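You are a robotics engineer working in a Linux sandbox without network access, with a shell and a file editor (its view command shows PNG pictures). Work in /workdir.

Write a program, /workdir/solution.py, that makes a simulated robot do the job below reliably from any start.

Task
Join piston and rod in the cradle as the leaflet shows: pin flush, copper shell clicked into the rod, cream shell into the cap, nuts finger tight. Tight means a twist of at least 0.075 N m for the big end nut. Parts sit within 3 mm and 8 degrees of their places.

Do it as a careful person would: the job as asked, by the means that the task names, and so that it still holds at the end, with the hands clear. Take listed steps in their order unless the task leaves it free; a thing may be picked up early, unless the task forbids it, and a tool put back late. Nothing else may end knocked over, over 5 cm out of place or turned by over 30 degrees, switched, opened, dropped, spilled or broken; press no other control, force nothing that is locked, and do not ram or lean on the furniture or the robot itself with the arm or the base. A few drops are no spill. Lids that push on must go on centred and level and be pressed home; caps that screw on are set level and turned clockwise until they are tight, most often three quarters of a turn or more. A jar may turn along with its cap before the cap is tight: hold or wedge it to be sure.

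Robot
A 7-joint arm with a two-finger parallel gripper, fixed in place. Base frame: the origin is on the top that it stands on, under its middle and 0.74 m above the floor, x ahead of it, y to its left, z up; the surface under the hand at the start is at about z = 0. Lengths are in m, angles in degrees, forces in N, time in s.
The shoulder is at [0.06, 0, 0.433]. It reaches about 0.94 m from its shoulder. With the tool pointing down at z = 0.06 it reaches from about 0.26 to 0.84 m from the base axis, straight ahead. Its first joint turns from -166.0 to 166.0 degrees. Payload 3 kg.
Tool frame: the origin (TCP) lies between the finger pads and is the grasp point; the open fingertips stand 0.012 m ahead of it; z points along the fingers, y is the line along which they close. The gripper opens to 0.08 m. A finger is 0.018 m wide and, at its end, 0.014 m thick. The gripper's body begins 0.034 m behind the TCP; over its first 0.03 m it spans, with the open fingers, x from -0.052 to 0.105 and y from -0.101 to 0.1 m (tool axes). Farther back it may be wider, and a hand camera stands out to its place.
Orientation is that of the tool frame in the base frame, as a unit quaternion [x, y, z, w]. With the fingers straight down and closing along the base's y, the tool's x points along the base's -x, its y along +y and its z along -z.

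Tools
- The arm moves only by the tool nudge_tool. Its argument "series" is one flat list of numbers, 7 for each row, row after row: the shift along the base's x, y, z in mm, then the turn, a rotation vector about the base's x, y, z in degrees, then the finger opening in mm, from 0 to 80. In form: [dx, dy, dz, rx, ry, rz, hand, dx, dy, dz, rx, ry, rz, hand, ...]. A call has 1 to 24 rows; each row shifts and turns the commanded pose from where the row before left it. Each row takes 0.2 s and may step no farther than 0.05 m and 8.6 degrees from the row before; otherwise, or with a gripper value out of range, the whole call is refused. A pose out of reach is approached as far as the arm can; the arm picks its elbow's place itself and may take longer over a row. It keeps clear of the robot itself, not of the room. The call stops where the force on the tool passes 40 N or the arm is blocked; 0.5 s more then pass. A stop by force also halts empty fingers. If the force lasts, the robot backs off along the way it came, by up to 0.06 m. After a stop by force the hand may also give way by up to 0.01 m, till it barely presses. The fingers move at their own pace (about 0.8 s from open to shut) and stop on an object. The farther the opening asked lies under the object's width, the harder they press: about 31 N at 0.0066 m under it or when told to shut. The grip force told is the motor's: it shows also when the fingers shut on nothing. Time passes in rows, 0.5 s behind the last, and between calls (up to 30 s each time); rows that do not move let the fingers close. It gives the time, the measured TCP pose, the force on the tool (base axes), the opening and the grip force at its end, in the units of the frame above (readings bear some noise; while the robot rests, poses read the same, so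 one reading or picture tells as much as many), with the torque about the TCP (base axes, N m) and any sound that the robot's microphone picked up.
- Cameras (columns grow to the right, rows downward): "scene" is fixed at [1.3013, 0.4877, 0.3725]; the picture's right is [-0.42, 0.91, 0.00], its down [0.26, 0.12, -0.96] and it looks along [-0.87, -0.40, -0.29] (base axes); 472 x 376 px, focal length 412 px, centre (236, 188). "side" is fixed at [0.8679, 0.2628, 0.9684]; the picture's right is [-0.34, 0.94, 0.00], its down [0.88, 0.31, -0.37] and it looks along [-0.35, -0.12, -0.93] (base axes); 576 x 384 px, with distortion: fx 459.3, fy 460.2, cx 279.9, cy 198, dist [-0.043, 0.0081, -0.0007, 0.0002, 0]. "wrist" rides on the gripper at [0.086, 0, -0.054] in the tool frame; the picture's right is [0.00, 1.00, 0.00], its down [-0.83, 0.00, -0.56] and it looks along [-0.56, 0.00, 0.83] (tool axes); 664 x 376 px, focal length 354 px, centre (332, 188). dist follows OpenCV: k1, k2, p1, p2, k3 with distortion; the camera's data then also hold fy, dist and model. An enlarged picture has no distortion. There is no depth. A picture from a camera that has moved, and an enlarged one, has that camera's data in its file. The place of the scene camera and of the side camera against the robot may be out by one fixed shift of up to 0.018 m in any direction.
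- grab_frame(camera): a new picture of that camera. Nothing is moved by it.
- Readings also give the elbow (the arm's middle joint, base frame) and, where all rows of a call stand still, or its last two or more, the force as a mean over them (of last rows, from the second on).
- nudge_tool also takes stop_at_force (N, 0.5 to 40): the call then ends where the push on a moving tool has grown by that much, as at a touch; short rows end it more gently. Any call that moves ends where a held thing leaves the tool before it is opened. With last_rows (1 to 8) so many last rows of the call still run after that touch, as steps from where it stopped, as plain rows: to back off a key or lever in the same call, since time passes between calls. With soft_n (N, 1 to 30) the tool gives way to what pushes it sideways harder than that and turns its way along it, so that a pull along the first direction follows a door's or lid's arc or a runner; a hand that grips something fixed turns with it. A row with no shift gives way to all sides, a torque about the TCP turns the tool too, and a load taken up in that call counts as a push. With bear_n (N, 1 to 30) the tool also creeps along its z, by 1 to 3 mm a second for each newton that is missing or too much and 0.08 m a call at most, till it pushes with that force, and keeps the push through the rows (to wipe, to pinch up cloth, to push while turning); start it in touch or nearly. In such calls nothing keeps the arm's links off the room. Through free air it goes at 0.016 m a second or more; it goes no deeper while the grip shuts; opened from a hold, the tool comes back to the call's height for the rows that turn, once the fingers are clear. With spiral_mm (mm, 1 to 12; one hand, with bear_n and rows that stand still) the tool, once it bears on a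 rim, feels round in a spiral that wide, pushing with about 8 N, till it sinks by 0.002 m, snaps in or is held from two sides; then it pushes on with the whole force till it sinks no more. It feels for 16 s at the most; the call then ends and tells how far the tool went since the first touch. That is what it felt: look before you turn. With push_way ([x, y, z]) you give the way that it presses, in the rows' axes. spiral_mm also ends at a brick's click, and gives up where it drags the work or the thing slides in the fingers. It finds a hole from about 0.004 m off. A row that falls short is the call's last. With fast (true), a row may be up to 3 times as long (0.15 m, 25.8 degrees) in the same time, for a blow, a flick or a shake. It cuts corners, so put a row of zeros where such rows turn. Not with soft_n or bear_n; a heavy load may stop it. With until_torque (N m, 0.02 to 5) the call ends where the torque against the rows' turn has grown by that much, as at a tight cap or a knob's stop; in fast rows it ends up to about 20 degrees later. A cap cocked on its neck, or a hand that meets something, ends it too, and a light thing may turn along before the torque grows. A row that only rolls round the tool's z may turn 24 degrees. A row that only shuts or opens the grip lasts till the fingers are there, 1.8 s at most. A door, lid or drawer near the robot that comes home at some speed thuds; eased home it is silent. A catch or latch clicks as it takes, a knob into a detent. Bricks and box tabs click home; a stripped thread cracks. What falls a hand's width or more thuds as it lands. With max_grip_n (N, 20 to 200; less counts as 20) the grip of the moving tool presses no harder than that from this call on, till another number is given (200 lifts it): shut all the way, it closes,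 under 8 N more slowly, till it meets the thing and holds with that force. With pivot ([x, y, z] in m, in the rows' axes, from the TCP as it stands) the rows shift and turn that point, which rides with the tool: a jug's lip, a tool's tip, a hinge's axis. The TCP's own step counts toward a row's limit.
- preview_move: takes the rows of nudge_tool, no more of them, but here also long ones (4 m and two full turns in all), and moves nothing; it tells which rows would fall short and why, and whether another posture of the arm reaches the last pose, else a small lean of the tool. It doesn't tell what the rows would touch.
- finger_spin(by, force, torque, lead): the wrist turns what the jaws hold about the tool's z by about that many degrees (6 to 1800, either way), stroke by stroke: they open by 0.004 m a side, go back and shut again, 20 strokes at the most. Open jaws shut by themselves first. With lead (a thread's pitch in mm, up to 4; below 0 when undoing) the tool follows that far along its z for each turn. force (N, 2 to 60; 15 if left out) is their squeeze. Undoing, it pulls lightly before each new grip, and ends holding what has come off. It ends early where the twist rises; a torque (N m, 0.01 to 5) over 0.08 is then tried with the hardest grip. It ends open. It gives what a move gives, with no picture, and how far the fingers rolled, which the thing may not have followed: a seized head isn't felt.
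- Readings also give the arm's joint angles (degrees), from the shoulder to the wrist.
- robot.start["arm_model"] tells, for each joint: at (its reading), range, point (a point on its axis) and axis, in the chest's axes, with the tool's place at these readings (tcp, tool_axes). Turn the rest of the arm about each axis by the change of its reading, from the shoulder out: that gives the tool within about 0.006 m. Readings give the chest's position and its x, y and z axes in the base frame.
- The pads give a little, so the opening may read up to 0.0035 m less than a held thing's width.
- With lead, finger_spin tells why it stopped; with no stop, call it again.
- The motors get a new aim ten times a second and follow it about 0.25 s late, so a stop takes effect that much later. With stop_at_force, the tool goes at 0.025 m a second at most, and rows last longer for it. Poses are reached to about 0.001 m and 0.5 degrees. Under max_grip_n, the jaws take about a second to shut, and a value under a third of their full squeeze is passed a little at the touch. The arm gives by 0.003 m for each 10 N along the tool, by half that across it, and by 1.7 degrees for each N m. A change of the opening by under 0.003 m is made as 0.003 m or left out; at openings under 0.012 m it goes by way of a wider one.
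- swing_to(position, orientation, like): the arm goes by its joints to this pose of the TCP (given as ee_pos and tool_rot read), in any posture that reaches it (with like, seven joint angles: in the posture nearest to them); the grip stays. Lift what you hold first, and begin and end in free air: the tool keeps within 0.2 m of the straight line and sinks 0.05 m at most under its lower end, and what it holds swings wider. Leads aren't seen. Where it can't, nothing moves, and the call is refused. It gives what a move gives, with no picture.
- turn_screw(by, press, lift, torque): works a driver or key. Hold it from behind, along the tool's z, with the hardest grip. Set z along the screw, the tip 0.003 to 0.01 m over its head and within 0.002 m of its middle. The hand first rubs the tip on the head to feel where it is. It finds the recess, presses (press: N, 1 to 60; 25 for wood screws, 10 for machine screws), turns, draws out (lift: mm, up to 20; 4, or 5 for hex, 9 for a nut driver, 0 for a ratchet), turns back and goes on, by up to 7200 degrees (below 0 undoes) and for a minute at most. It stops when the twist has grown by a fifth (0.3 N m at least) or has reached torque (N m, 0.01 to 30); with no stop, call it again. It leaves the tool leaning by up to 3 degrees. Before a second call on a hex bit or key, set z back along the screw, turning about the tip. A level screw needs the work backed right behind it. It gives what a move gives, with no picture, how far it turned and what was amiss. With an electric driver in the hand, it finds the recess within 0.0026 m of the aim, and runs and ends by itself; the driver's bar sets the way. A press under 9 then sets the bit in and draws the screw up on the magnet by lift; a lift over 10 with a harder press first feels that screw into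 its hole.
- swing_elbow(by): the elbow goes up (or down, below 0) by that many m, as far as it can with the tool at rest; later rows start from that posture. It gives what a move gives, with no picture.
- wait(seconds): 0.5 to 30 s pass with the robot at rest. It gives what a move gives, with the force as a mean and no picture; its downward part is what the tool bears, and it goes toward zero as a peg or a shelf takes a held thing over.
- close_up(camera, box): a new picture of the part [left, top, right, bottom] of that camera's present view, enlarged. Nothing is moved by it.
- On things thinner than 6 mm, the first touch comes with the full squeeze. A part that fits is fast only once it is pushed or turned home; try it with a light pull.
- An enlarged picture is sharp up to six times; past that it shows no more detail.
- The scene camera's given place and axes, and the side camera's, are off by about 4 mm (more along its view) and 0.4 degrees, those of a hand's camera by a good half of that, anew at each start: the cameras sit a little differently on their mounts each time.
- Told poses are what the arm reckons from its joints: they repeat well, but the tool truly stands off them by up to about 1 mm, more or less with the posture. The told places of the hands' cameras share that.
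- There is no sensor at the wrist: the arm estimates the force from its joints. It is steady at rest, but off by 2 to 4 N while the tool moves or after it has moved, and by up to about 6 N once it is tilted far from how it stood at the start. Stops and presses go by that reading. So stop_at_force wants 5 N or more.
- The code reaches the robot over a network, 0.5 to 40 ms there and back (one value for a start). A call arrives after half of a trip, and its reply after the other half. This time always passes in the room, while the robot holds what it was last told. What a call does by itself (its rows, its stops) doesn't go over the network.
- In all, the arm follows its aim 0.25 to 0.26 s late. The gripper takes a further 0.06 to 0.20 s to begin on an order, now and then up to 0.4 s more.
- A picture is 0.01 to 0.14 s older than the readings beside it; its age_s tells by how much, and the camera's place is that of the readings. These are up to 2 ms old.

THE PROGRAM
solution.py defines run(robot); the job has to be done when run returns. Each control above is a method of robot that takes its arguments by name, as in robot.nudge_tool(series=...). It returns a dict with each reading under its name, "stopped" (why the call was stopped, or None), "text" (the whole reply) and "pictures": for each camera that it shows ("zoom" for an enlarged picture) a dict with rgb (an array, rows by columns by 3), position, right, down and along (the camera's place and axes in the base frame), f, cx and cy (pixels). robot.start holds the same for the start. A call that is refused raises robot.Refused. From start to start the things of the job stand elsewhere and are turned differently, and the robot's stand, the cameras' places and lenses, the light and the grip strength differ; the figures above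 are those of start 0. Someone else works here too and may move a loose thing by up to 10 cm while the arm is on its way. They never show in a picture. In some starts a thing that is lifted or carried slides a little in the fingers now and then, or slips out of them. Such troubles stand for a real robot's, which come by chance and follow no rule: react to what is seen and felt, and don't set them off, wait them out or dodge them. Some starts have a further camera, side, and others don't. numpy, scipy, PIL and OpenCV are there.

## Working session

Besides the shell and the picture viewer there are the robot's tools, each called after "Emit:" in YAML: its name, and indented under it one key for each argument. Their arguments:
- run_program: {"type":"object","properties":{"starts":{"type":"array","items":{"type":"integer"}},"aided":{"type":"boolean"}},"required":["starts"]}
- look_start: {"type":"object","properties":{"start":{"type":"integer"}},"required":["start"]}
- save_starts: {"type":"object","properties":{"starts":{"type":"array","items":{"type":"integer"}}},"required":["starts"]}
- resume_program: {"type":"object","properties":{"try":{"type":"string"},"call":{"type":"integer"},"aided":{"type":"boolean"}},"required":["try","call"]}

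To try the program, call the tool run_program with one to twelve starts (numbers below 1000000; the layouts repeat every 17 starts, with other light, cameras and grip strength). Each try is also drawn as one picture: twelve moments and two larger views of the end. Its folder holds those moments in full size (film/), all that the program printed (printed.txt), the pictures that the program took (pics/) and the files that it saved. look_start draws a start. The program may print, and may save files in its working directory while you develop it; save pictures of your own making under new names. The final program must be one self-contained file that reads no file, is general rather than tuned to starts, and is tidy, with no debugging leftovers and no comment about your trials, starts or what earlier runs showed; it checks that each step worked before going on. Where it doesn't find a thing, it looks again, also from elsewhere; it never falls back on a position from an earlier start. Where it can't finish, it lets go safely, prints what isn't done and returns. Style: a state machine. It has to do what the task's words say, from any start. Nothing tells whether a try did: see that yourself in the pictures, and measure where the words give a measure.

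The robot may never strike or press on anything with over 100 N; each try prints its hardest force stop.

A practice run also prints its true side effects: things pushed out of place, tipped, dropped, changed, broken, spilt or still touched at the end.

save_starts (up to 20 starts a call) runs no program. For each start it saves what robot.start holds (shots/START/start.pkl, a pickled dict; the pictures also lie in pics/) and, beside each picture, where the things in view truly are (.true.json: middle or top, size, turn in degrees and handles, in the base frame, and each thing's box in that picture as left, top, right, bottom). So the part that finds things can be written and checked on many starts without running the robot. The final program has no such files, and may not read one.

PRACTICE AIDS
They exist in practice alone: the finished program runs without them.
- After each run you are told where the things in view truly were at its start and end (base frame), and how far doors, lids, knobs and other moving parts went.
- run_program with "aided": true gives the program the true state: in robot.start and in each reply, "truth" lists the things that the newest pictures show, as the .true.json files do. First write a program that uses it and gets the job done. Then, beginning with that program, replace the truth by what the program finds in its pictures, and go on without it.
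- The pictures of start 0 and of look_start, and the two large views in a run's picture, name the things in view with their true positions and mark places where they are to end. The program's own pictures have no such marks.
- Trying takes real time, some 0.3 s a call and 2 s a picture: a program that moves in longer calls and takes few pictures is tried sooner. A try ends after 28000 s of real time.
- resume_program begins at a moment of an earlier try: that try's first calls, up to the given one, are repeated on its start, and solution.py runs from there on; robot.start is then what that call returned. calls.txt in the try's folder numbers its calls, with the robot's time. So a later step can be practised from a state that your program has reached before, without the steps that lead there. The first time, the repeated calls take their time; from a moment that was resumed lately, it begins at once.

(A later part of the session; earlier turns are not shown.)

```bash
cd /workdir; cat src/h_steps.py
```

```text
# ------------------------------------------------------------------------------------- steps

def tilt_of(tool):
    """How far the fingers lean from straight down; below zero where the camera is then under the hand."""
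    return np.copysign(angle(tool[:3, 2], -EZ), tool[2, 0])


class Step:
    """One step of the leaflet: where a part belongs, how it gets there and how that is checked."""
    approach = ()               # the part's poses on its way in, relative to its seat
    retries = [(x * mm, y * mm) for mm in (0.8, 1.6) for x, y in [(1, 0), (-1, 0), (0, 1), (0, -1)]]    # mm aside
    removable = True            # whether a part that sits badly is taken out and fitted anew

    def __init__(self, job, part, hosts=()):
        self.arm, self.bench, self.sight, self.hand = job.arm, job.bench, job.sight, job.hand
        self.part, self.hosts = part, hosts

    def seats(self):
        """The poses in which the part is fitted."""
        raise NotImplementedError

    def suits(self, tool):
        """What it costs to hold the part with this pose of the tool in the seat's frame; None if it won't do."""
        return 0

    def plan(self):
        options = [(grasp, [seat @ stage @ twin for stage in self.approach], cost)
                   for twin, grasp in product(self.part.twins, self.part.grasps)
                   if (cost := self.suits(twin @ grasp.tool)) is not None for seat in self.seats()]
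        picks = self.hand.picks(self.part, list(dict.fromkeys(grasp for grasp, _, _ in options)), self.near_hosts())
        return next(self.hand.plans(self.part, picks, options, self.hosts), None)

    def near_hosts(self):
        """The hosts, if the part already lies on them."""
        return self.hosts if any(apart(self.part.pose, seat)[0] < 35 for seat in self.seats()) else ()

    def measure_hosts(self):
        """Measure anew what the part goes onto: the cap lies loose, and the rod has play in its fork."""
        bench = self.bench
        if bench.cap in self.hosts:
            self.sight.measure(bench.cap)
        if bench.rod in self.hosts:
            seen = self.sight.examine(bench.rod, *StandRod.SIGHTING, [bench.fixture])
            if seen.agreement < 0.48:
                raise Setback('the rod is not where it was left')
            bench.rod.pose = seen.pose

    def prepare(self):
        """Measure what this step needs; returns the step that can be done now, with its plan."""
        self.measure_hosts()
        self.sight.measure(self.part)
        plan = self.plan()
        return (self, plan) if plan else LayDown(self, self.part).prepare()

    def enter(self, hover, goal, slack, ahead=0.012):
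        """Take the held part from where it hovers into a fit, aiming anew until it goes in; returns the mm left."""
        hand, way = self.hand, unit((goal - hover)[:3, 3])
        across = np.delete(goal[:3, :3], np.abs(way @ goal[:3, :3]).argmax(), 1)
        for aside in [(0, 0), (0, 0), *self.retries]:
            hand.move(hover)
            hand.aim(self.hosts, ahead)
            if hand.room(goal @ inverse(hand.hold), hand.plan.grasp.opening, self.hosts, [self.part])[0] <= -3:
                raise Setback(f'the {self.part.name} sits too crooked in the fingers')
            offset = across @ aside * MM
            hand.move(moved(hover, offset + way * 1.5 * MM))
            left = hand.push(moved(goal, offset))
            if left < slack:
                return left
        hand.move(hover)
        raise Stuck(f'the {self.part.name} does not go in')

    def let_go(self, gap=8):
        self.hand.release(gap)
        self.part.engaged = True

    def inspect(self, *how):
        """Measure the part in its seat; returns its shift (mm) and turn (degrees) from there."""
        part = self.part
        part.pose = seat = self.seats()[0]
        seen = self.sight.examine(part, *how, self.hosts)
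        if seen.agreement < 0.45:
            raise Lost(part, 'is not in its place')
        part.pose = seen.pose
        error = inverse(seat) @ part.pose
        return error[:3, 3] / MM, Rotation.from_matrix(error[:3, :3]).as_rotvec(degrees=True)

    def require(self, condition, fault):
        if not condition:
            self.part.engaged &= not self.removable
            raise Setback(f'the {self.part.name} {fault}')

    def finish(self):
        self.part.fitted = True

    def join(self, host):
        """Count the part as a piece of its host from now on."""
        host.shape = host.shape.joined(self.part.shape, inverse(host.pose) @ self.seats()[0])
        self.part.pose, self.part.fitted = None, True


class SeatPiston(Step):
    approach = shift(y=-35, z=30), shift(z=13), shift()

    def seats(self):
        return [self.bench.cradle @ PISTON_SEAT]

    def suits(self, tool):
        return abs(tilt_of(tool) + 24) / 20 if tool[1, 2] > 0.1 and tilt_of(tool) > -50 else None

    def fit(self, plan):
        _, hover, seat = plan.path
        floor = seat @ shift(z=-0.7)
        if self.enter(hover, floor, 7) > 2.5:
            self.hand.push(floor, force=9)
        self.let_go()
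        self.hand.withdraw()

    def check(self):
        off, turned = self.inspect([(160, 210), range(-20, 201, 20), (45, 60)], spread(1.5, [2, 2, 4]),
                                   [shift(z=z) @ T for z in (0, 4) for T in wobbles(PISTON)])
        self.require(np.linalg.norm(off) < 2.2 and np.linalg.norm(turned) < 6, 'does not sit squarely in the cup')


class StandRod(Step):
    approach = (turn(x=ROD_LEAN) @ shift(y=-12, z=50) @ turn(x=3), turn(x=ROD_LEAN) @ shift(z=29) @ turn(x=3),
                turn(x=ROD_LEAN + 3), shift())
    retries = [(side * mm, 0) for mm in (0.6, 1.2, 0.3, 0.9, 1.8, 1.5, 2.4, 2.1, 3.0) for side in (1, -1)]
    SIGHTING = ([(210, 260), [*range(-40, 61, 20), *range(120, 221, 20)], (20, 35)], spread(1.5, 2),
                [turn(x, y, z) for x, y, z in product(range(-6, 7, 2), repeat=3)])

    def seats(self):
        return [pose(apply(self.bench.piston.pose, EZ * PIN_HEIGHT * MM), (self.bench.cradle @ ROD_SEAT)[:3, :3])]

    def suits(self, tool):
        return abs(abs(tilt_of(tool)) - 72) / 15 + 2 * (tilt_of(tool) < 0) if 55 < abs(tilt_of(tool)) < 95 else None

    def fit(self, plan):
        _, hover, upright, seat = plan.path
        try:
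            self.enter(hover, upright, 2.5)
        except Stuck:
            self.bench.piston.fitted = False        # it may have been turned in its cup
            raise
        axis = self.seats()[0][:3, 0]
        leaning = [pose(seat[:3, 3]) @ turn(*axis * a) @ pose(R=seat[:3, :3]) for a in (8, 6, 4, 2, 0.7)]
        self.hand.push(*leaning, force=8)
        if apart(self.part.pose, seat)[1] > 4:
            self.hand.move(upright, hover)
            raise Stuck('the rod does not go into the fork')
        self.let_go()
        self.hand.withdraw()

    def check(self):
        off, turned = self.inspect(*self.SIGHTING)
        self.require(np.linalg.norm(off) < 2.8 and np.linalg.norm(turned) < 6, 'does not stand as it should')


class InsertPin(Step):
    approach = shift(x=-75, z=15), shift(x=-58), shift(x=-27)
    removable = False

    def seats(self):
        return [self.bench.piston.pose @ shift(z=PIN_HEIGHT) @ twin for twin in HALF_TURNS]

    def suits(self, tool):
        if tool[0, 3] < 0 < tool[0, 2] and -34 < tilt_of(tool) < -14:
            return abs(tilt_of(tool) + 20) / 10 + 4 * abs(tool[2, 1])

    def fit(self, plan):
        _, hover, inside = plan.path
        self.enter(hover, inside, 3, 0)
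        self.let_go()
        self.hand.withdraw()
        self.push_home(6)

    def push_home(self, force):
        """Push with shut fingertips until they meet the piston's boss, which leaves the pin flush with it."""
        arm, paths, costs = self.arm, [], []
        seat = max(self.seats(), key=lambda seat: seat[:3, 0] @ (seat - self.part.pose)[:3, 3])
        along, proud = seat[:3, 0], apart(seat, self.part.pose)[0]
        for tilt, roll in product(range(36, 81, 4), (0, 180)):
            tool = turn(y=180 - tilt) @ turn(z=roll)
            tips = apply(tool, fingertips(0).corners)
            nose = tips[tips[:, 0].argmax()] * [1, 0, 1]
            paths.append([seat @ shift(x=-PIN_LENGTH / 2 - back) @ pose(-nose) @ tool for back in (50, 0)])
            costs.append(abs(tilt - 64) / 20)
        start, home = self.hand.reach(paths, costs, 0, [self.part, *self.hosts])
        arm.glide(moved(home, -along * (proud + 5) * MM))
        arm.go(moved(home, along * 1 * MM), step=2.5, stop_at_force=force)
        arm.glide(start)
        arm.set_grip(60)

    def check(self):
        for pushes_left in (2, 1, 0):
            off, _ = self.inspect([(140, 190), (30, 45, 135, 150), (20, 35)], spread([3, 0.1, 0.1], 0.1),
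                                  [shift(x=x) for x in range(-36, 37)])
            if abs(off[0]) < 1.8:
                return
            self.require(pushes_left, 'is not flush')
            self.push_home(11 - 2 * pushes_left)


class ClickShell(Step):
    approach = shift(z=45), shift(z=26), shift(z=2.5)

    def __init__(self, job, part, host, seat):
        super().__init__(job, part, [host])
        self.host, self.seat = host, seat

    def seats(self):
        seat = self.host.pose @ self.seat
        return [seat] if self.host.fitted or angle(seat[:3, 2], EZ) < 3 else []

    def prepare(self):
        self.arm.snapped = False
        self.measure_hosts()
        if self.seats():
            self.sight.measure(self.part)
            if plan := self.plan():
                return self, plan
        host_to_blame = not self.host.fitted and (not self.seats() or self.hand.picks(self.part, self.part.grasps))
        return LayDown(self, self.host if host_to_blame else self.part).prepare()

    def fit(self, plan):
        _, hover, above = plan.path
        self.enter(hover, above, 2.5)
        self.let_go(4)
        self.press(above @ shift(z=-2.5) @ plan.grasp.tool)

    def press(self, tool):
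        """Press the shell home with the shut fingertips."""
        arm = self.arm
        arm.glide(tool @ shift(z=-14))
        arm.set_grip(0)
        if not arm.snapped:
            arm.press(tool @ shift(z=4), 36)
        arm.glide(tool @ shift(z=-45))
        arm.set_grip(60)

    def check(self):
        for presses_left in (2, 1, 0):
            self.measure_hosts()
            if not self.seats():
                raise Lost(self.part, f'is no longer in the {self.host.name}')
            off, turned = self.inspect([(140, 190), range(0, 360, 20), (40, 55)], spread(1.5, [5, 1, 1]),
                                       [shift(z=z) @ turn(x=a) for z in range(5) for a in range(-24, 25, 3)])
            self.require(abs(off[0]) < 2.5 and np.abs(turned).max() < 7, 'lies askew')
            if (self.arm.snapped and abs(off[2]) < 2) or (not presses_left and abs(off[2]) < 0.5):
                return
            self.require(presses_left, 'does not click in')
            tools = [self.seats()[0] @ grasp.tool for grasp in self.part.grasps]
            self.press(self.hand.reach([[T @ shift(z=-45), T] for T in tools], 0, 0, [self.part, self.host])[-1])

    def finish(self):
        self.join(self.host)


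class FitCap(Step):
    approach = shift(z=62), shift(z=STUD_TOP - ROD_LENGTH + 4), shift()

    def seats(self):
        return [self.bench.rod.pose @ shift(z=ROD_LENGTH)]

    def suits(self, tool):
        tilt = tilt_of(tool)
        return abs(tilt - 64) / 15 + 3 * (tilt < 0) if 0 < tilt < 85 or -50 < tilt < -30 else None

    def fit(self, plan):
        _, hover, seat = plan.path
        self.enter(hover, seat @ shift(z=-0.5), 4)
        self.let_go()
        self.hand.withdraw()

    def check(self):
        off, turned = self.inspect([(150, 200), [*range(-40, 41, 20), *range(140, 221, 20)], (20, 35)], spread(1.5, 2),
                                   [shift(z=z) @ turn(x=a) for z in range(0, 25, 2) for a in range(-9, 10, 3)])
        self.require(np.linalg.norm(off) < 2 and np.linalg.norm(turned) < 4, 'does not sit down on the rod')

    def finish(self):
        self.join(self.bench.rod)


class RunNut(Step):
    approach = shift(z=35), shift(z=14), shift()
    removable = False
    START = 8.0                 # mm over its seat at which the nut meets the stud
    HIGH = 16.0                 # mm over the seat at which the tool can turn all round above the cap's back
    LOW = 14.0                  # mm over the seat at which it can turn by 30 degrees to either side of the bore
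    TIGHT = 0.15                # N m

    def __init__(self, job, part, side):
        super().__init__(job, part, [job.bench.rod])
        self.side = side

    def seats(self):
        return [self.bench.rod.pose @ shift(y=self.side * STUD_Y, z=ROD_LENGTH + CAP_HEIGHT + NUT_HEIGHT / 2)]

    def suits(self, tool):
        return 3 * abs(tool[1, 1]) if tool[2, 2] < -0.99 else None

    def fit(self, plan):
        self.enter(plan.path[1], moved(plan.path[2], self.seats()[0][:3, 2] * (self.START - 2) * MM), 2.9, 0.015)
        self.hand.part, self.part.engaged = None, True
        self.spin(1080)
        self.hand.withdraw(20)

    def spin(self, by):
        """Turn the nut by so many degrees; returns whether it came tight."""
        reply = self.arm.call('finger_spin', by=float(by), force=20, lead=PITCH, torque=self.TIGHT)
        self.arm.aim, self.arm.grip = self.arm.pose, self.arm.opening
        return 'torque' in (reply['stopped'] or '')

    def roll(self, T):
        """The angle, about the stud, from the rod's bore to the y of a frame."""
        x, y = (inverse(self.seats()[0]) @ T)[:2, 1]
        return np.degrees(np.arctan2(y, x))

    def tool(self, level, roll):
        return self.seats()[0] @ shift(z=level) @ turn(z=roll - 90) @ turn(y=180)

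    def locate(self):
        """Measure the nut from where the hand is; returns its height and how far aside the tool has to aim."""
        part, seat = self.part, self.seats()[0]
        view = self.arm.picture(seat[:3, 3], 0.025)
        strays = [seat @ shift(z=z) @ turn(z=a) for z in range(10) for a in range(0, 60, 10)]
        seen = self.sight.track(part, [view], strays, 2, spread([0.5, 0.5, 2], [2, 2, 10]), hosts=self.hosts)
        if seen.agreement < 0.45:
            raise Lost(part, 'is not on its stud')
        part.pose = seen.pose
        off = (inverse(seat) @ part.pose)[:3, 3]
        return off[2] / MM, self.arm.drift(view) + seat[:3, :2] @ off[:2]

    def straddle(self, level, aside):
        """Put the open fingers beside the flats that lie most nearly across the bore; returns their roll."""
        arm, flats = self.arm, (self.roll(self.part.pose) + 22) % 60 - 22
        now, least = self.roll(arm.pose), np.degrees(arm.q[6]) - 30         # leaves the wrist room for a stroke
        rolls = np.linspace(now, now + least + (flats - now - least) % 180, 4)
        path = [self.tool(max(level, self.HIGH) + 2, roll) for roll in rolls] + [self.tool(level, rolls[-1])]
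        arm.glide(*[moved(T, aside) for T in path])
        return flats

    def run_down(self):
        """Turn the nut nearly down to its seat, with wide strokes above the cap's back."""
        for _ in range(5):
            height, aside = self.locate()
            if height < 0.9:
                return
            drop = min(height - 0.4, 3 * PITCH)
            self.straddle(max(self.HIGH + drop, self.LOW + height), aside)
            self.spin(360 * drop / PITCH)

    def tighten(self):
        """Turn the nut with short strokes beside the cap's back, until it refuses to go on time after time."""
        refusals = 0
        height, aside = self.locate()
        for _ in range(26):
            self.require(height < 1.5, 'does not run down its stud')
            flats = self.straddle(self.LOW + max(height, 0), aside)
            stroke = min(flats + 30, 40)
            tight = self.spin(stroke)
            height, aside = self.locate()
            followed = (flats - self.roll(self.part.pose) + 10) % 60 - 10
            refusals = refusals + 1 if tight or followed < 0.4 * stroke else 0
            if refusals >= (2 if tight else 3) and height < 0.9:
                return
        raise Setback(f'the {self.part.name} does not come tight')

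    def check(self):
        paths = [[self.tool(level, roll) for level in (45, 25)] for roll in (0, 180)]
        self.hand.reach(paths, 0, 21, [self.part, *self.hosts])
        self.run_down()
        self.tighten()
        self.hand.withdraw()

    def finish(self):
        self.join(self.bench.rod)


class LayDown(Step):
    """Lays a part down in another place or attitude, from which a step can be done."""

    def __init__(self, step, part):
        super().__init__(step, part)
        self.step = step

    def prepare(self):
        plan = self.plan()
        self.require(plan, 'cannot be got at')
        return self, plan

    def holds(self, picks, rest):
        """The best ways (cost, grasp, attitude, rest) to hold the part over level ground in or near a rest."""
        part, ways = self.part, []
        about = pose(part.shape.middle)
        for up in np.unique(np.round([(rest @ twin)[2, :3] for twin in part.twins], 4) + 0, axis=0):
            lying = aligning(up, EZ)
            for grasp, lean in product(picks, (0, 5, -5, 10, -10, 15, -15, 20, -20)):
                attitude = lying @ about @ turn(*grasp.tool[:3, 1] * lean) @ inverse(about)
                tool = moved(attitude, -EZ * apply(attitude, part.shape.corners)[:, 2].min()) @ grasp.tool
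                if tool[2, 2] < -0.4:
                    room = (HAND + WRIST).gap(tool, LEVEL)[0] - 2
                    if room > 1 and fingers(grasp.opening).gap(tool, LEVEL)[0] > -1:
                        cost = picks[grasp][0] + abs(lean) / 5 + 3 * np.exp(-room / 4)
                        ways.append((cost, grasp, attitude, lying, lean))
        return sorted(ways, key=lambda way: way[0])[:6]

    def prospect(self, place):
        """What the step would cost with the part in some place."""
        with self.bench.supposing({self.part: place}):
            plan = self.step.plan()
        return plan.cost if plan else np.inf

    def plan(self):
        part, bench = self.part, self.bench
        picks = self.hand.any_picks(part, self.step.near_hosts())
        spots, detours = bench.free_spots(part), []
        for rest in part.rests:
            options, places, holds = [], {}, self.holds(picks, rest)
            for (_, grasp, attitude, lying, lean), (cost, spot), yaw in product(holds, spots, range(0, 360, 30)):
                frame = pose(spot) @ turn(z=yaw) @ pose(-apply(lying, part.shape.middle))
                low = bench.rested(part.shape, frame @ attitude)
                path = [moved(low, EZ * 0.04), low]
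                places[id(path)] = bench.rested(part.shape, frame @ lying)
                options.append((grasp, path, cost + abs(lean) / 5))
            tried, good = set(), []
            for plan in self.hand.plans(part, picks, options):
                plan.outcome = places[id(plan.path)]
                key = plan.outcome.round(3).tobytes()
                if key not in tried:
                    tried.add(key)
                    if len(tried) == 1:
                        detours.append((angle(plan.outcome[2, :3], part.pose[2, :3]) < 10, len(detours), plan))
                    if np.isfinite(prospect := self.prospect(plan.outcome)):
                        good.append((plan.cost + prospect, len(good), plan))
                    if len(good) == 5 or len(tried) == 40:
                        break
            if good:
                return min(good)[-1]
        return min(detours)[-1] if detours else None

    def fit(self, plan):
        low = plan.path[-1]
        self.hand.move(moved(low, EZ * 8 * MM))
        self.hand.set_down(low)
        self.part.pose = plan.outcome

    def check(self):
        self.sight.measure(self.part)

    def finish(self):
        """Laying a part down completes no step."""


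class Clear(LayDown):
    """Moves a part in good time from a place where the standing rod would shut it off."""

    def assembly(self):
        bench, rod = self.bench, self.bench.cradle @ ROD_SEAT
        return {bench.piston: bench.cradle @ PISTON_SEAT, bench.rod: rod, bench.cap: rod @ shift(z=ROD_LENGTH)}

    def needed(self):
        with self.bench.supposing({**self.assembly(), self.part: moved(self.part.pose, -0.7 * MM * EZ)}):
            later = cheapest(self.hand.any_picks(self.part))
        return later > 3 and later > cheapest(self.hand.any_picks(self.part)) + 1

    def prepare(self):
        self.sight.measure(self.part)
        return super().prepare()

    def prospect(self, place):
        with self.bench.supposing({**self.assembly(), self.part: place}):
            return cheapest(self.hand.picks(self.part, self.part.grasps))
```

```bash
cd /workdir; cat src/i_job.py src/g_hand.py
```

```text
# ------------------------------------------------------------------------------ state machine

class Job:
    """The states of the job; each does its work and returns the next one."""
    PATIENCE = 8                # rounds that one step of the leaflet may take

    def __init__(self, robot):
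        self.arm, self.bench = Arm(robot), Bench()
        self.sight = Sight(self.arm, self.bench)
        self.hand = Hand(self.arm, self.bench, self.sight)
        bench = self.bench
        self.steps = [SeatPiston(self, bench.piston, [bench.fixture]),
                      StandRod(self, bench.rod, [bench.piston, bench.fixture]),
                      InsertPin(self, bench.pin, [bench.piston, bench.rod]),
                      ClickShell(self, bench.copper, bench.rod, shift(z=ROD_LENGTH)),
                      ClickShell(self, bench.cream, bench.cap, turn(y=180)),
                      FitCap(self, bench.cap, [bench.rod]),
                      RunNut(self, bench.nuts[0], 1),
                      RunNut(self, bench.nuts[1], -1)]
        self.precautions = [Clear(step, step.part) for step in self.steps[2:]]
        self.task = self.plan = None
        self.oriented = False
        self.rounds = Counter()

    def run(self):
        state = self.orient
        while state:
            try:
                state = state()
            except Lost as loss:
                print(f'Setback: {loss}.')
                loss.part.pose, loss.part.engaged = None, False
                state = self.recover
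            except Setback as setback:
                print(f'Setback: {setback}.')
                self.hand.regrets += self.plan.tools if self.plan else []
                state = self.recover

    def undone(self):
        return [step for step in self.steps if not step.part.fitted]

    def orient(self):
        self.sight.find_cradle()
        self.sight.calibrate()
        self.oriented = True
        return self.choose

    def choose(self):
        self.plan = None
        if not self.undone():
            return self.review
        self.task = step = self.undone()[0]
        if self.bench.missing():
            return self.search
        if step.part is self.bench.rod and self.precautions:
            return self.make_room
        self.rounds[step] += 1
        if self.rounds[step] > self.PATIENCE:
            return self.leave
        if step.part.engaged:
            return self.check
        self.task, self.plan = step.prepare()
        return self.fetch

    def search(self):
        """Find the missing parts; one that shows nowhere on the bench may have dropped into its seat."""
        if self.sight.survey():
            return self.choose
        step, missing = self.task, self.bench.missing()
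        print(f'Setback: the {missing[0].name} is nowhere to be seen.')
        self.rounds['vain searches'] += 1
        if self.rounds['vain searches'] > 2:
            return self.leave
        if missing == [step.part] and step.seats():
            step.part.pose = step.seats()[0]
            return self.check
        return self.search

    def make_room(self):
        precaution = self.precautions[0]
        self.rounds[precaution] += 1
        if self.rounds[precaution] > 3 or not precaution.needed():
            self.precautions.remove(precaution)
            return self.choose
        self.task, self.plan = precaution.prepare()
        return self.fetch

    def fetch(self):
        self.hand.pick(self.task.part, self.plan)
        self.hand.carry(self.plan.path[0], self.plan.place_posture)
        self.hand.aim()
        return self.fit

    def fit(self):
        self.task.fit(self.plan)
        return self.check

    def check(self):
        self.task.check()
        self.task.finish()
        return self.choose

    def review(self):
        """Make sure that the later steps have not undone the first ones."""
        for step in self.steps[:3]:
            try:
                step.check()
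            except Setback as setback:
                print(f'In doubt: {setback}.')
        return self.leave

    def recover(self):
        self.plan = None
        self.rounds['setbacks'] += 1
        if self.rounds['setbacks'] > 3 * self.PATIENCE:
            return self.leave
        if self.hand.part:
            self.hand.put_back()
        self.hand.back_off()
        if not self.oriented:
            return self.orient
        with suppress(Unreachable):
            self.sight.follow_cradle()
        return self.choose

    def leave(self):
        with suppress(Setback):
            if self.hand.part:
                self.hand.put_back()
        with suppress(Setback):
            if self.oriented:
                self.sight.stand_back(0, -40)
        undone = ', '.join(step.part.name for step in self.undone())
        print(f'Not fitted: {undone}.' if undone else 'Piston and rod are joined.')


def run(robot):
    Job(robot).run()


# ---------------------------------------------------------------------------------- handling

@dataclass
class Plan:
    cost: float
    grasp: Grasp
    pick_posture: np.ndarray
    path: list                  # poses of the part, from free air to where it is let go
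    place_posture: np.ndarray
    tools: list                 # the tool's poses where it takes the part and where it lets go
    outcome: np.ndarray = None  # where a part that is only laid down will come to rest


def cheapest(picks):
    return min((cost for cost, _ in picks.values()), default=np.inf)


class Hand:
    """Picks parts up, carries them and lets them go."""
    STANDOFF = shift(z=-42)

    def __init__(self, arm, bench, sight):
        self.arm, self.bench, self.sight = arm, bench, sight
        self.part = None
        self.plan = None
        self.hold = None        # the held part's pose in the tool's frame
        self.origin = None      # where the held part was taken from
        self.regrets = []       # poses of the tool in plans that failed

    def room(self, tools, opening, touched, without=()):
        """The room (mm) that the hand has at each pose; the fingers may meet the touched parts."""
        bench, tools = self.bench, np.reshape(tools, (-1, 4, 4))
        room = (HAND + WRIST).gap(tools, bench.obstacles(*without)) - 2
        free = room > 0
        tips, things = fingers(opening), bench.things(*touched, *without) + CHOCKS.at(bench.board)
        grazing = np.interp(tips.gap(tools[free], bench.supports()), [-1, -0.1, 0], [0, 3, 30])
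        room[free] = np.min([room[free], 2 * tips.gap(tools[free], things) - 2, grazing], 0)
        return room

    def costs(self, paths, openings, touched, without=()):
        """What it costs to take the tool along each path, and the posture at each path's beginning."""
        if not len(paths):
            return np.zeros(0), np.zeros((0, 7))
        paths, openings = np.array(paths), np.array(openings)
        room, costs, postures = np.full(len(paths), 30.0), np.full(len(paths), np.inf), np.zeros((len(paths), 7))
        for stage, opening in product(range(paths.shape[1])[::-1], set(openings)):
            live = (room > 0) & (openings == opening)
            room[live] = np.minimum(room[live], self.room(paths[live, stage], opening, touched, without))
        live = room > 0
        if live.any():
            arm, obstacles = self.arm.kinematics, self.bench.obstacles(*without)
            q, strain = arm.postures(paths[live, -1], obstacles)
            for stage in range(paths.shape[1] - 1)[::-1]:
                q, reached = arm.solve(paths[live, stage], q, ease=0.02)
                strain = np.where(reached, np.maximum(strain, arm.strain(q)), np.inf)
            costs[live], postures[live] = strain + 3 * np.exp(-room[live] / 4), q
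        for T in self.regrets:
            unlike = (paths[:, -1, :3] - T[:3]) / [0.4, 0.4, 0.4, 0.02]
            costs += 3 * np.exp(-(unlike ** 2).sum((1, 2)))
        return costs, postures

    def picks(self, part, grasps, hosts=()):
        """The grasps by which a part can be taken from where it lies, each with its cost and posture."""
        stages = np.array([self.STANDOFF, shift(z=-20), shift()])
        paths = [part.pose @ grasp.taking @ stages for grasp in grasps]
        costs, postures = self.costs(paths, [grasp.opening for grasp in grasps], [part, *hosts])
        return {grasp: (cost + grasp.cost, q) for grasp, cost, q in zip(grasps, costs, postures) if np.isfinite(cost)}

    def any_picks(self, part, hosts=()):
        """All picks of a part; where it is hard to get at, those with the pads askew as well."""
        grasps = part.grasps + part.other_grasps
        picks = self.picks(part, grasps, hosts)
        for more, skew in enumerate([(10, 0, 0), (0, 0, 16), (0, 0, 32)], 1):
            if cheapest(picks) > 2.5 + more:
                picks.update(self.picks(part, [replace(grasp, skew=side * np.array(skew), cost=grasp.cost + more)
                                               for grasp in grasps for side in (1, -1) if grasp.width < 65], hosts))
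        return picks

    def plans(self, part, picks, options, hosts=(), batch=150):
        """Those of the options (grasp, path of the part, cost) that the arm can carry out, the cheap ones first."""
        options = sorted(((cost + picks[grasp][0], grasp, path) for grasp, path, cost in options if grasp in picks),
                         key=lambda option: option[0])
        for first in range(0, len(options), batch):
            some = options[first:first + batch]
            tools = np.array([np.array(path) @ grasp.tool for _, grasp, path in some])
            tools = np.insert(tools, -1, tools[:, -1] @ self.STANDOFF, 1)       # the hand also has to get away
            costs, postures = self.costs(tools, [grasp.opening for _, grasp, _ in some], hosts, [part])
            plans = [Plan(cost + more + 0.05 * np.abs(picks[grasp][1] - q).sum(), grasp, picks[grasp][1], path, q,
                          [part.pose @ grasp.taking, path[-1] @ grasp.tool])
                     for (cost, grasp, path), more, q in zip(some, costs, postures) if np.isfinite(more)]
            yield from sorted(plans, key=lambda plan: plan.cost)

    def pick(self, part, plan):
        """Take a part by the plan's grasp, after a last look that it is still there, and lift it."""
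        arm, grasp = self.arm, plan.grasp
        arm.travel(part.pose @ grasp.taking @ self.STANDOFF, plan.pick_posture, self.bench.obstacles())
        arm.set_grip(grasp.opening)
        view = arm.picture(part.middle, part.shape.radius + 0.01)
        seen = self.sight.track(part, [view], [part.pose], 3, spread(0.7, 0.7), reach=1, sway=0)
        if seen.agreement < 0.45:
            raise Lost(part, 'has been moved')
        self.origin = moved(part.pose, apply(seen.pose, part.shape.middle) - part.middle + arm.drift(view))
        tool = self.origin @ grasp.taking
        arm.glide(tool @ shift(z=-28))
        if not arm.go(tool, step=2.5, stop_at_force=7) and apart(arm.pose, tool)[0] > 3.5:
            arm.glide(tool @ self.STANDOFF)
            raise Setback(f'the fingers met something on their way to the {part.name}')
        arm.set_grip(0)
        if not -5 < arm.opening - grasp.width < 2.5:
            arm.set_grip(grasp.opening)
            self.withdraw()
            raise Setback(f'the fingers did not get the {part.name}')
        self.part, self.plan, self.hold = part, plan, inverse(arm.pose) @ tool @ inverse(grasp.tool)
        self.hold[1, 3] = inverse(grasp.tool)[1, 3]
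        self.feel()
        self.lift()

    def lift(self):
        """Raise the held part straight up until it is free, and then draw it a little back as well."""
        part, away = self.part, (18 * EZ - 12 * self.arm.pose[:3, 2]) * MM
        ways = [[moved(part.pose, rise * MM * EZ + share * away) for share in (0, 0.5, 1)] for rise in (12, 24, 36, 48)]
        gaps = [part.shape.boxes.gap(way, self.bench.things(part)).min() for way in ways]
        self.move(*ways[np.argmax(np.greater(gaps, 2))][::2])

    def feel(self):
        """Make sure that the fingers still hold the part, and keep track of where it is."""
        part = self.part
        if self.arm.opening < self.plan.grasp.width - 5:
            self.part = None
            raise Lost(part, 'has slipped out of the fingers')
        part.pose = self.arm.pose @ self.hold

    def move(self, *path, **options):
        """Take the held part straight through free air."""
        try:
            self.arm.glide(*[T @ inverse(self.hold) for T in path], **options)
        finally:
            self.feel()

    def push(self, *path, force=6):
        """Take the held part along a path on which it may meet something; returns the mm left to its end."""
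        self.arm.go(*[T @ inverse(self.hold) for T in path], step=2.5, stop_at_force=force)
        self.feel()
        return apart(self.part.pose, path[-1])[0]

    def carry(self, place, posture):
        """Take the held part to a place in free air."""
        load = self.part.shape.boxes.at(self.hold)
        try:
            self.arm.travel(place @ inverse(self.hold), posture, self.bench.obstacles(self.part), load)
        finally:
            self.feel()

    def aim(self, hosts=(), ahead=0.0):
        """Measure how the part sits in the fingers, in one picture with the things that it is to meet."""
        arm, part = self.arm, self.part
        self.feel()
        view = arm.picture(part.middle, part.shape.radius + 0.008 + ahead)
        grip, ray = inverse(self.hold), unit(part.middle - view.eye) * MM
        strays = [moved(arm.pose @ turn(y=a) @ self.hold, ray * k) for a in range(-21, 22, 3) for k in range(-6, 7, 3)]
        doubt = spread([1.5, 0.4, 1.5], [0.5, 3, 0.5])
        seen = self.sight.track(part, [view], strays, 10, doubt, hosts=hosts, about=grip)
        if seen.agreement < 0.4:
            raise Setback(f'the {part.name} has shifted in the fingers')
        self.hold = inverse(arm.pose) @ seen.pose
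        self.feel()

    def set_down(self, place):
        """Lower the held part onto the bench and let it go."""
        self.push(moved(place, -EZ * 0.3 * MM), force=5)
        self.release(10)
        self.withdraw()

    def put_back(self):
        """Lay the held part down where it came from or, if there is no way there, right under the hand."""
        place = self.origin
        try:
            self.carry(moved(place, EZ * 0.03), self.plan.pick_posture)
        except Unreachable:
            place = self.bench.rested(self.part.shape, self.part.pose)
        self.set_down(place)

    def back_off(self):
        """Draw the empty hand back and up from among the things, feeling its way."""
        arm, back = self.arm, self.arm.pose @ shift(z=-25)
        if arm.pose[2, 3] < 0.3:
            arm.set_grip(arm.opening + 6)
            arm.go(back, moved(back, EZ * 0.06), step=5, stop_at_force=8)

    def release(self, gap):
        self.arm.set_grip(self.plan.grasp.width + gap)
        self.part = None

    def withdraw(self, distance=40):
        self.arm.glide(self.arm.aim @ shift(z=-distance))

    def reach(self, paths, costs, opening, touched):
        """Bring the empty fingers to the beginning of the cheapest of some paths of the tool; returns that path."""
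        more, postures = self.costs(paths, [opening] * len(paths), touched)
        best = np.argmin(more + costs + 0.1 * np.abs(postures - self.arm.q).sum(1))
        if not np.isfinite(more[best]):
            raise Setback(f'the fingers cannot get at the {touched[0].name}')
        self.arm.travel(paths[best][0], postures[best], self.bench.obstacles())
        self.arm.set_grip(opening)
        return paths[best]
```

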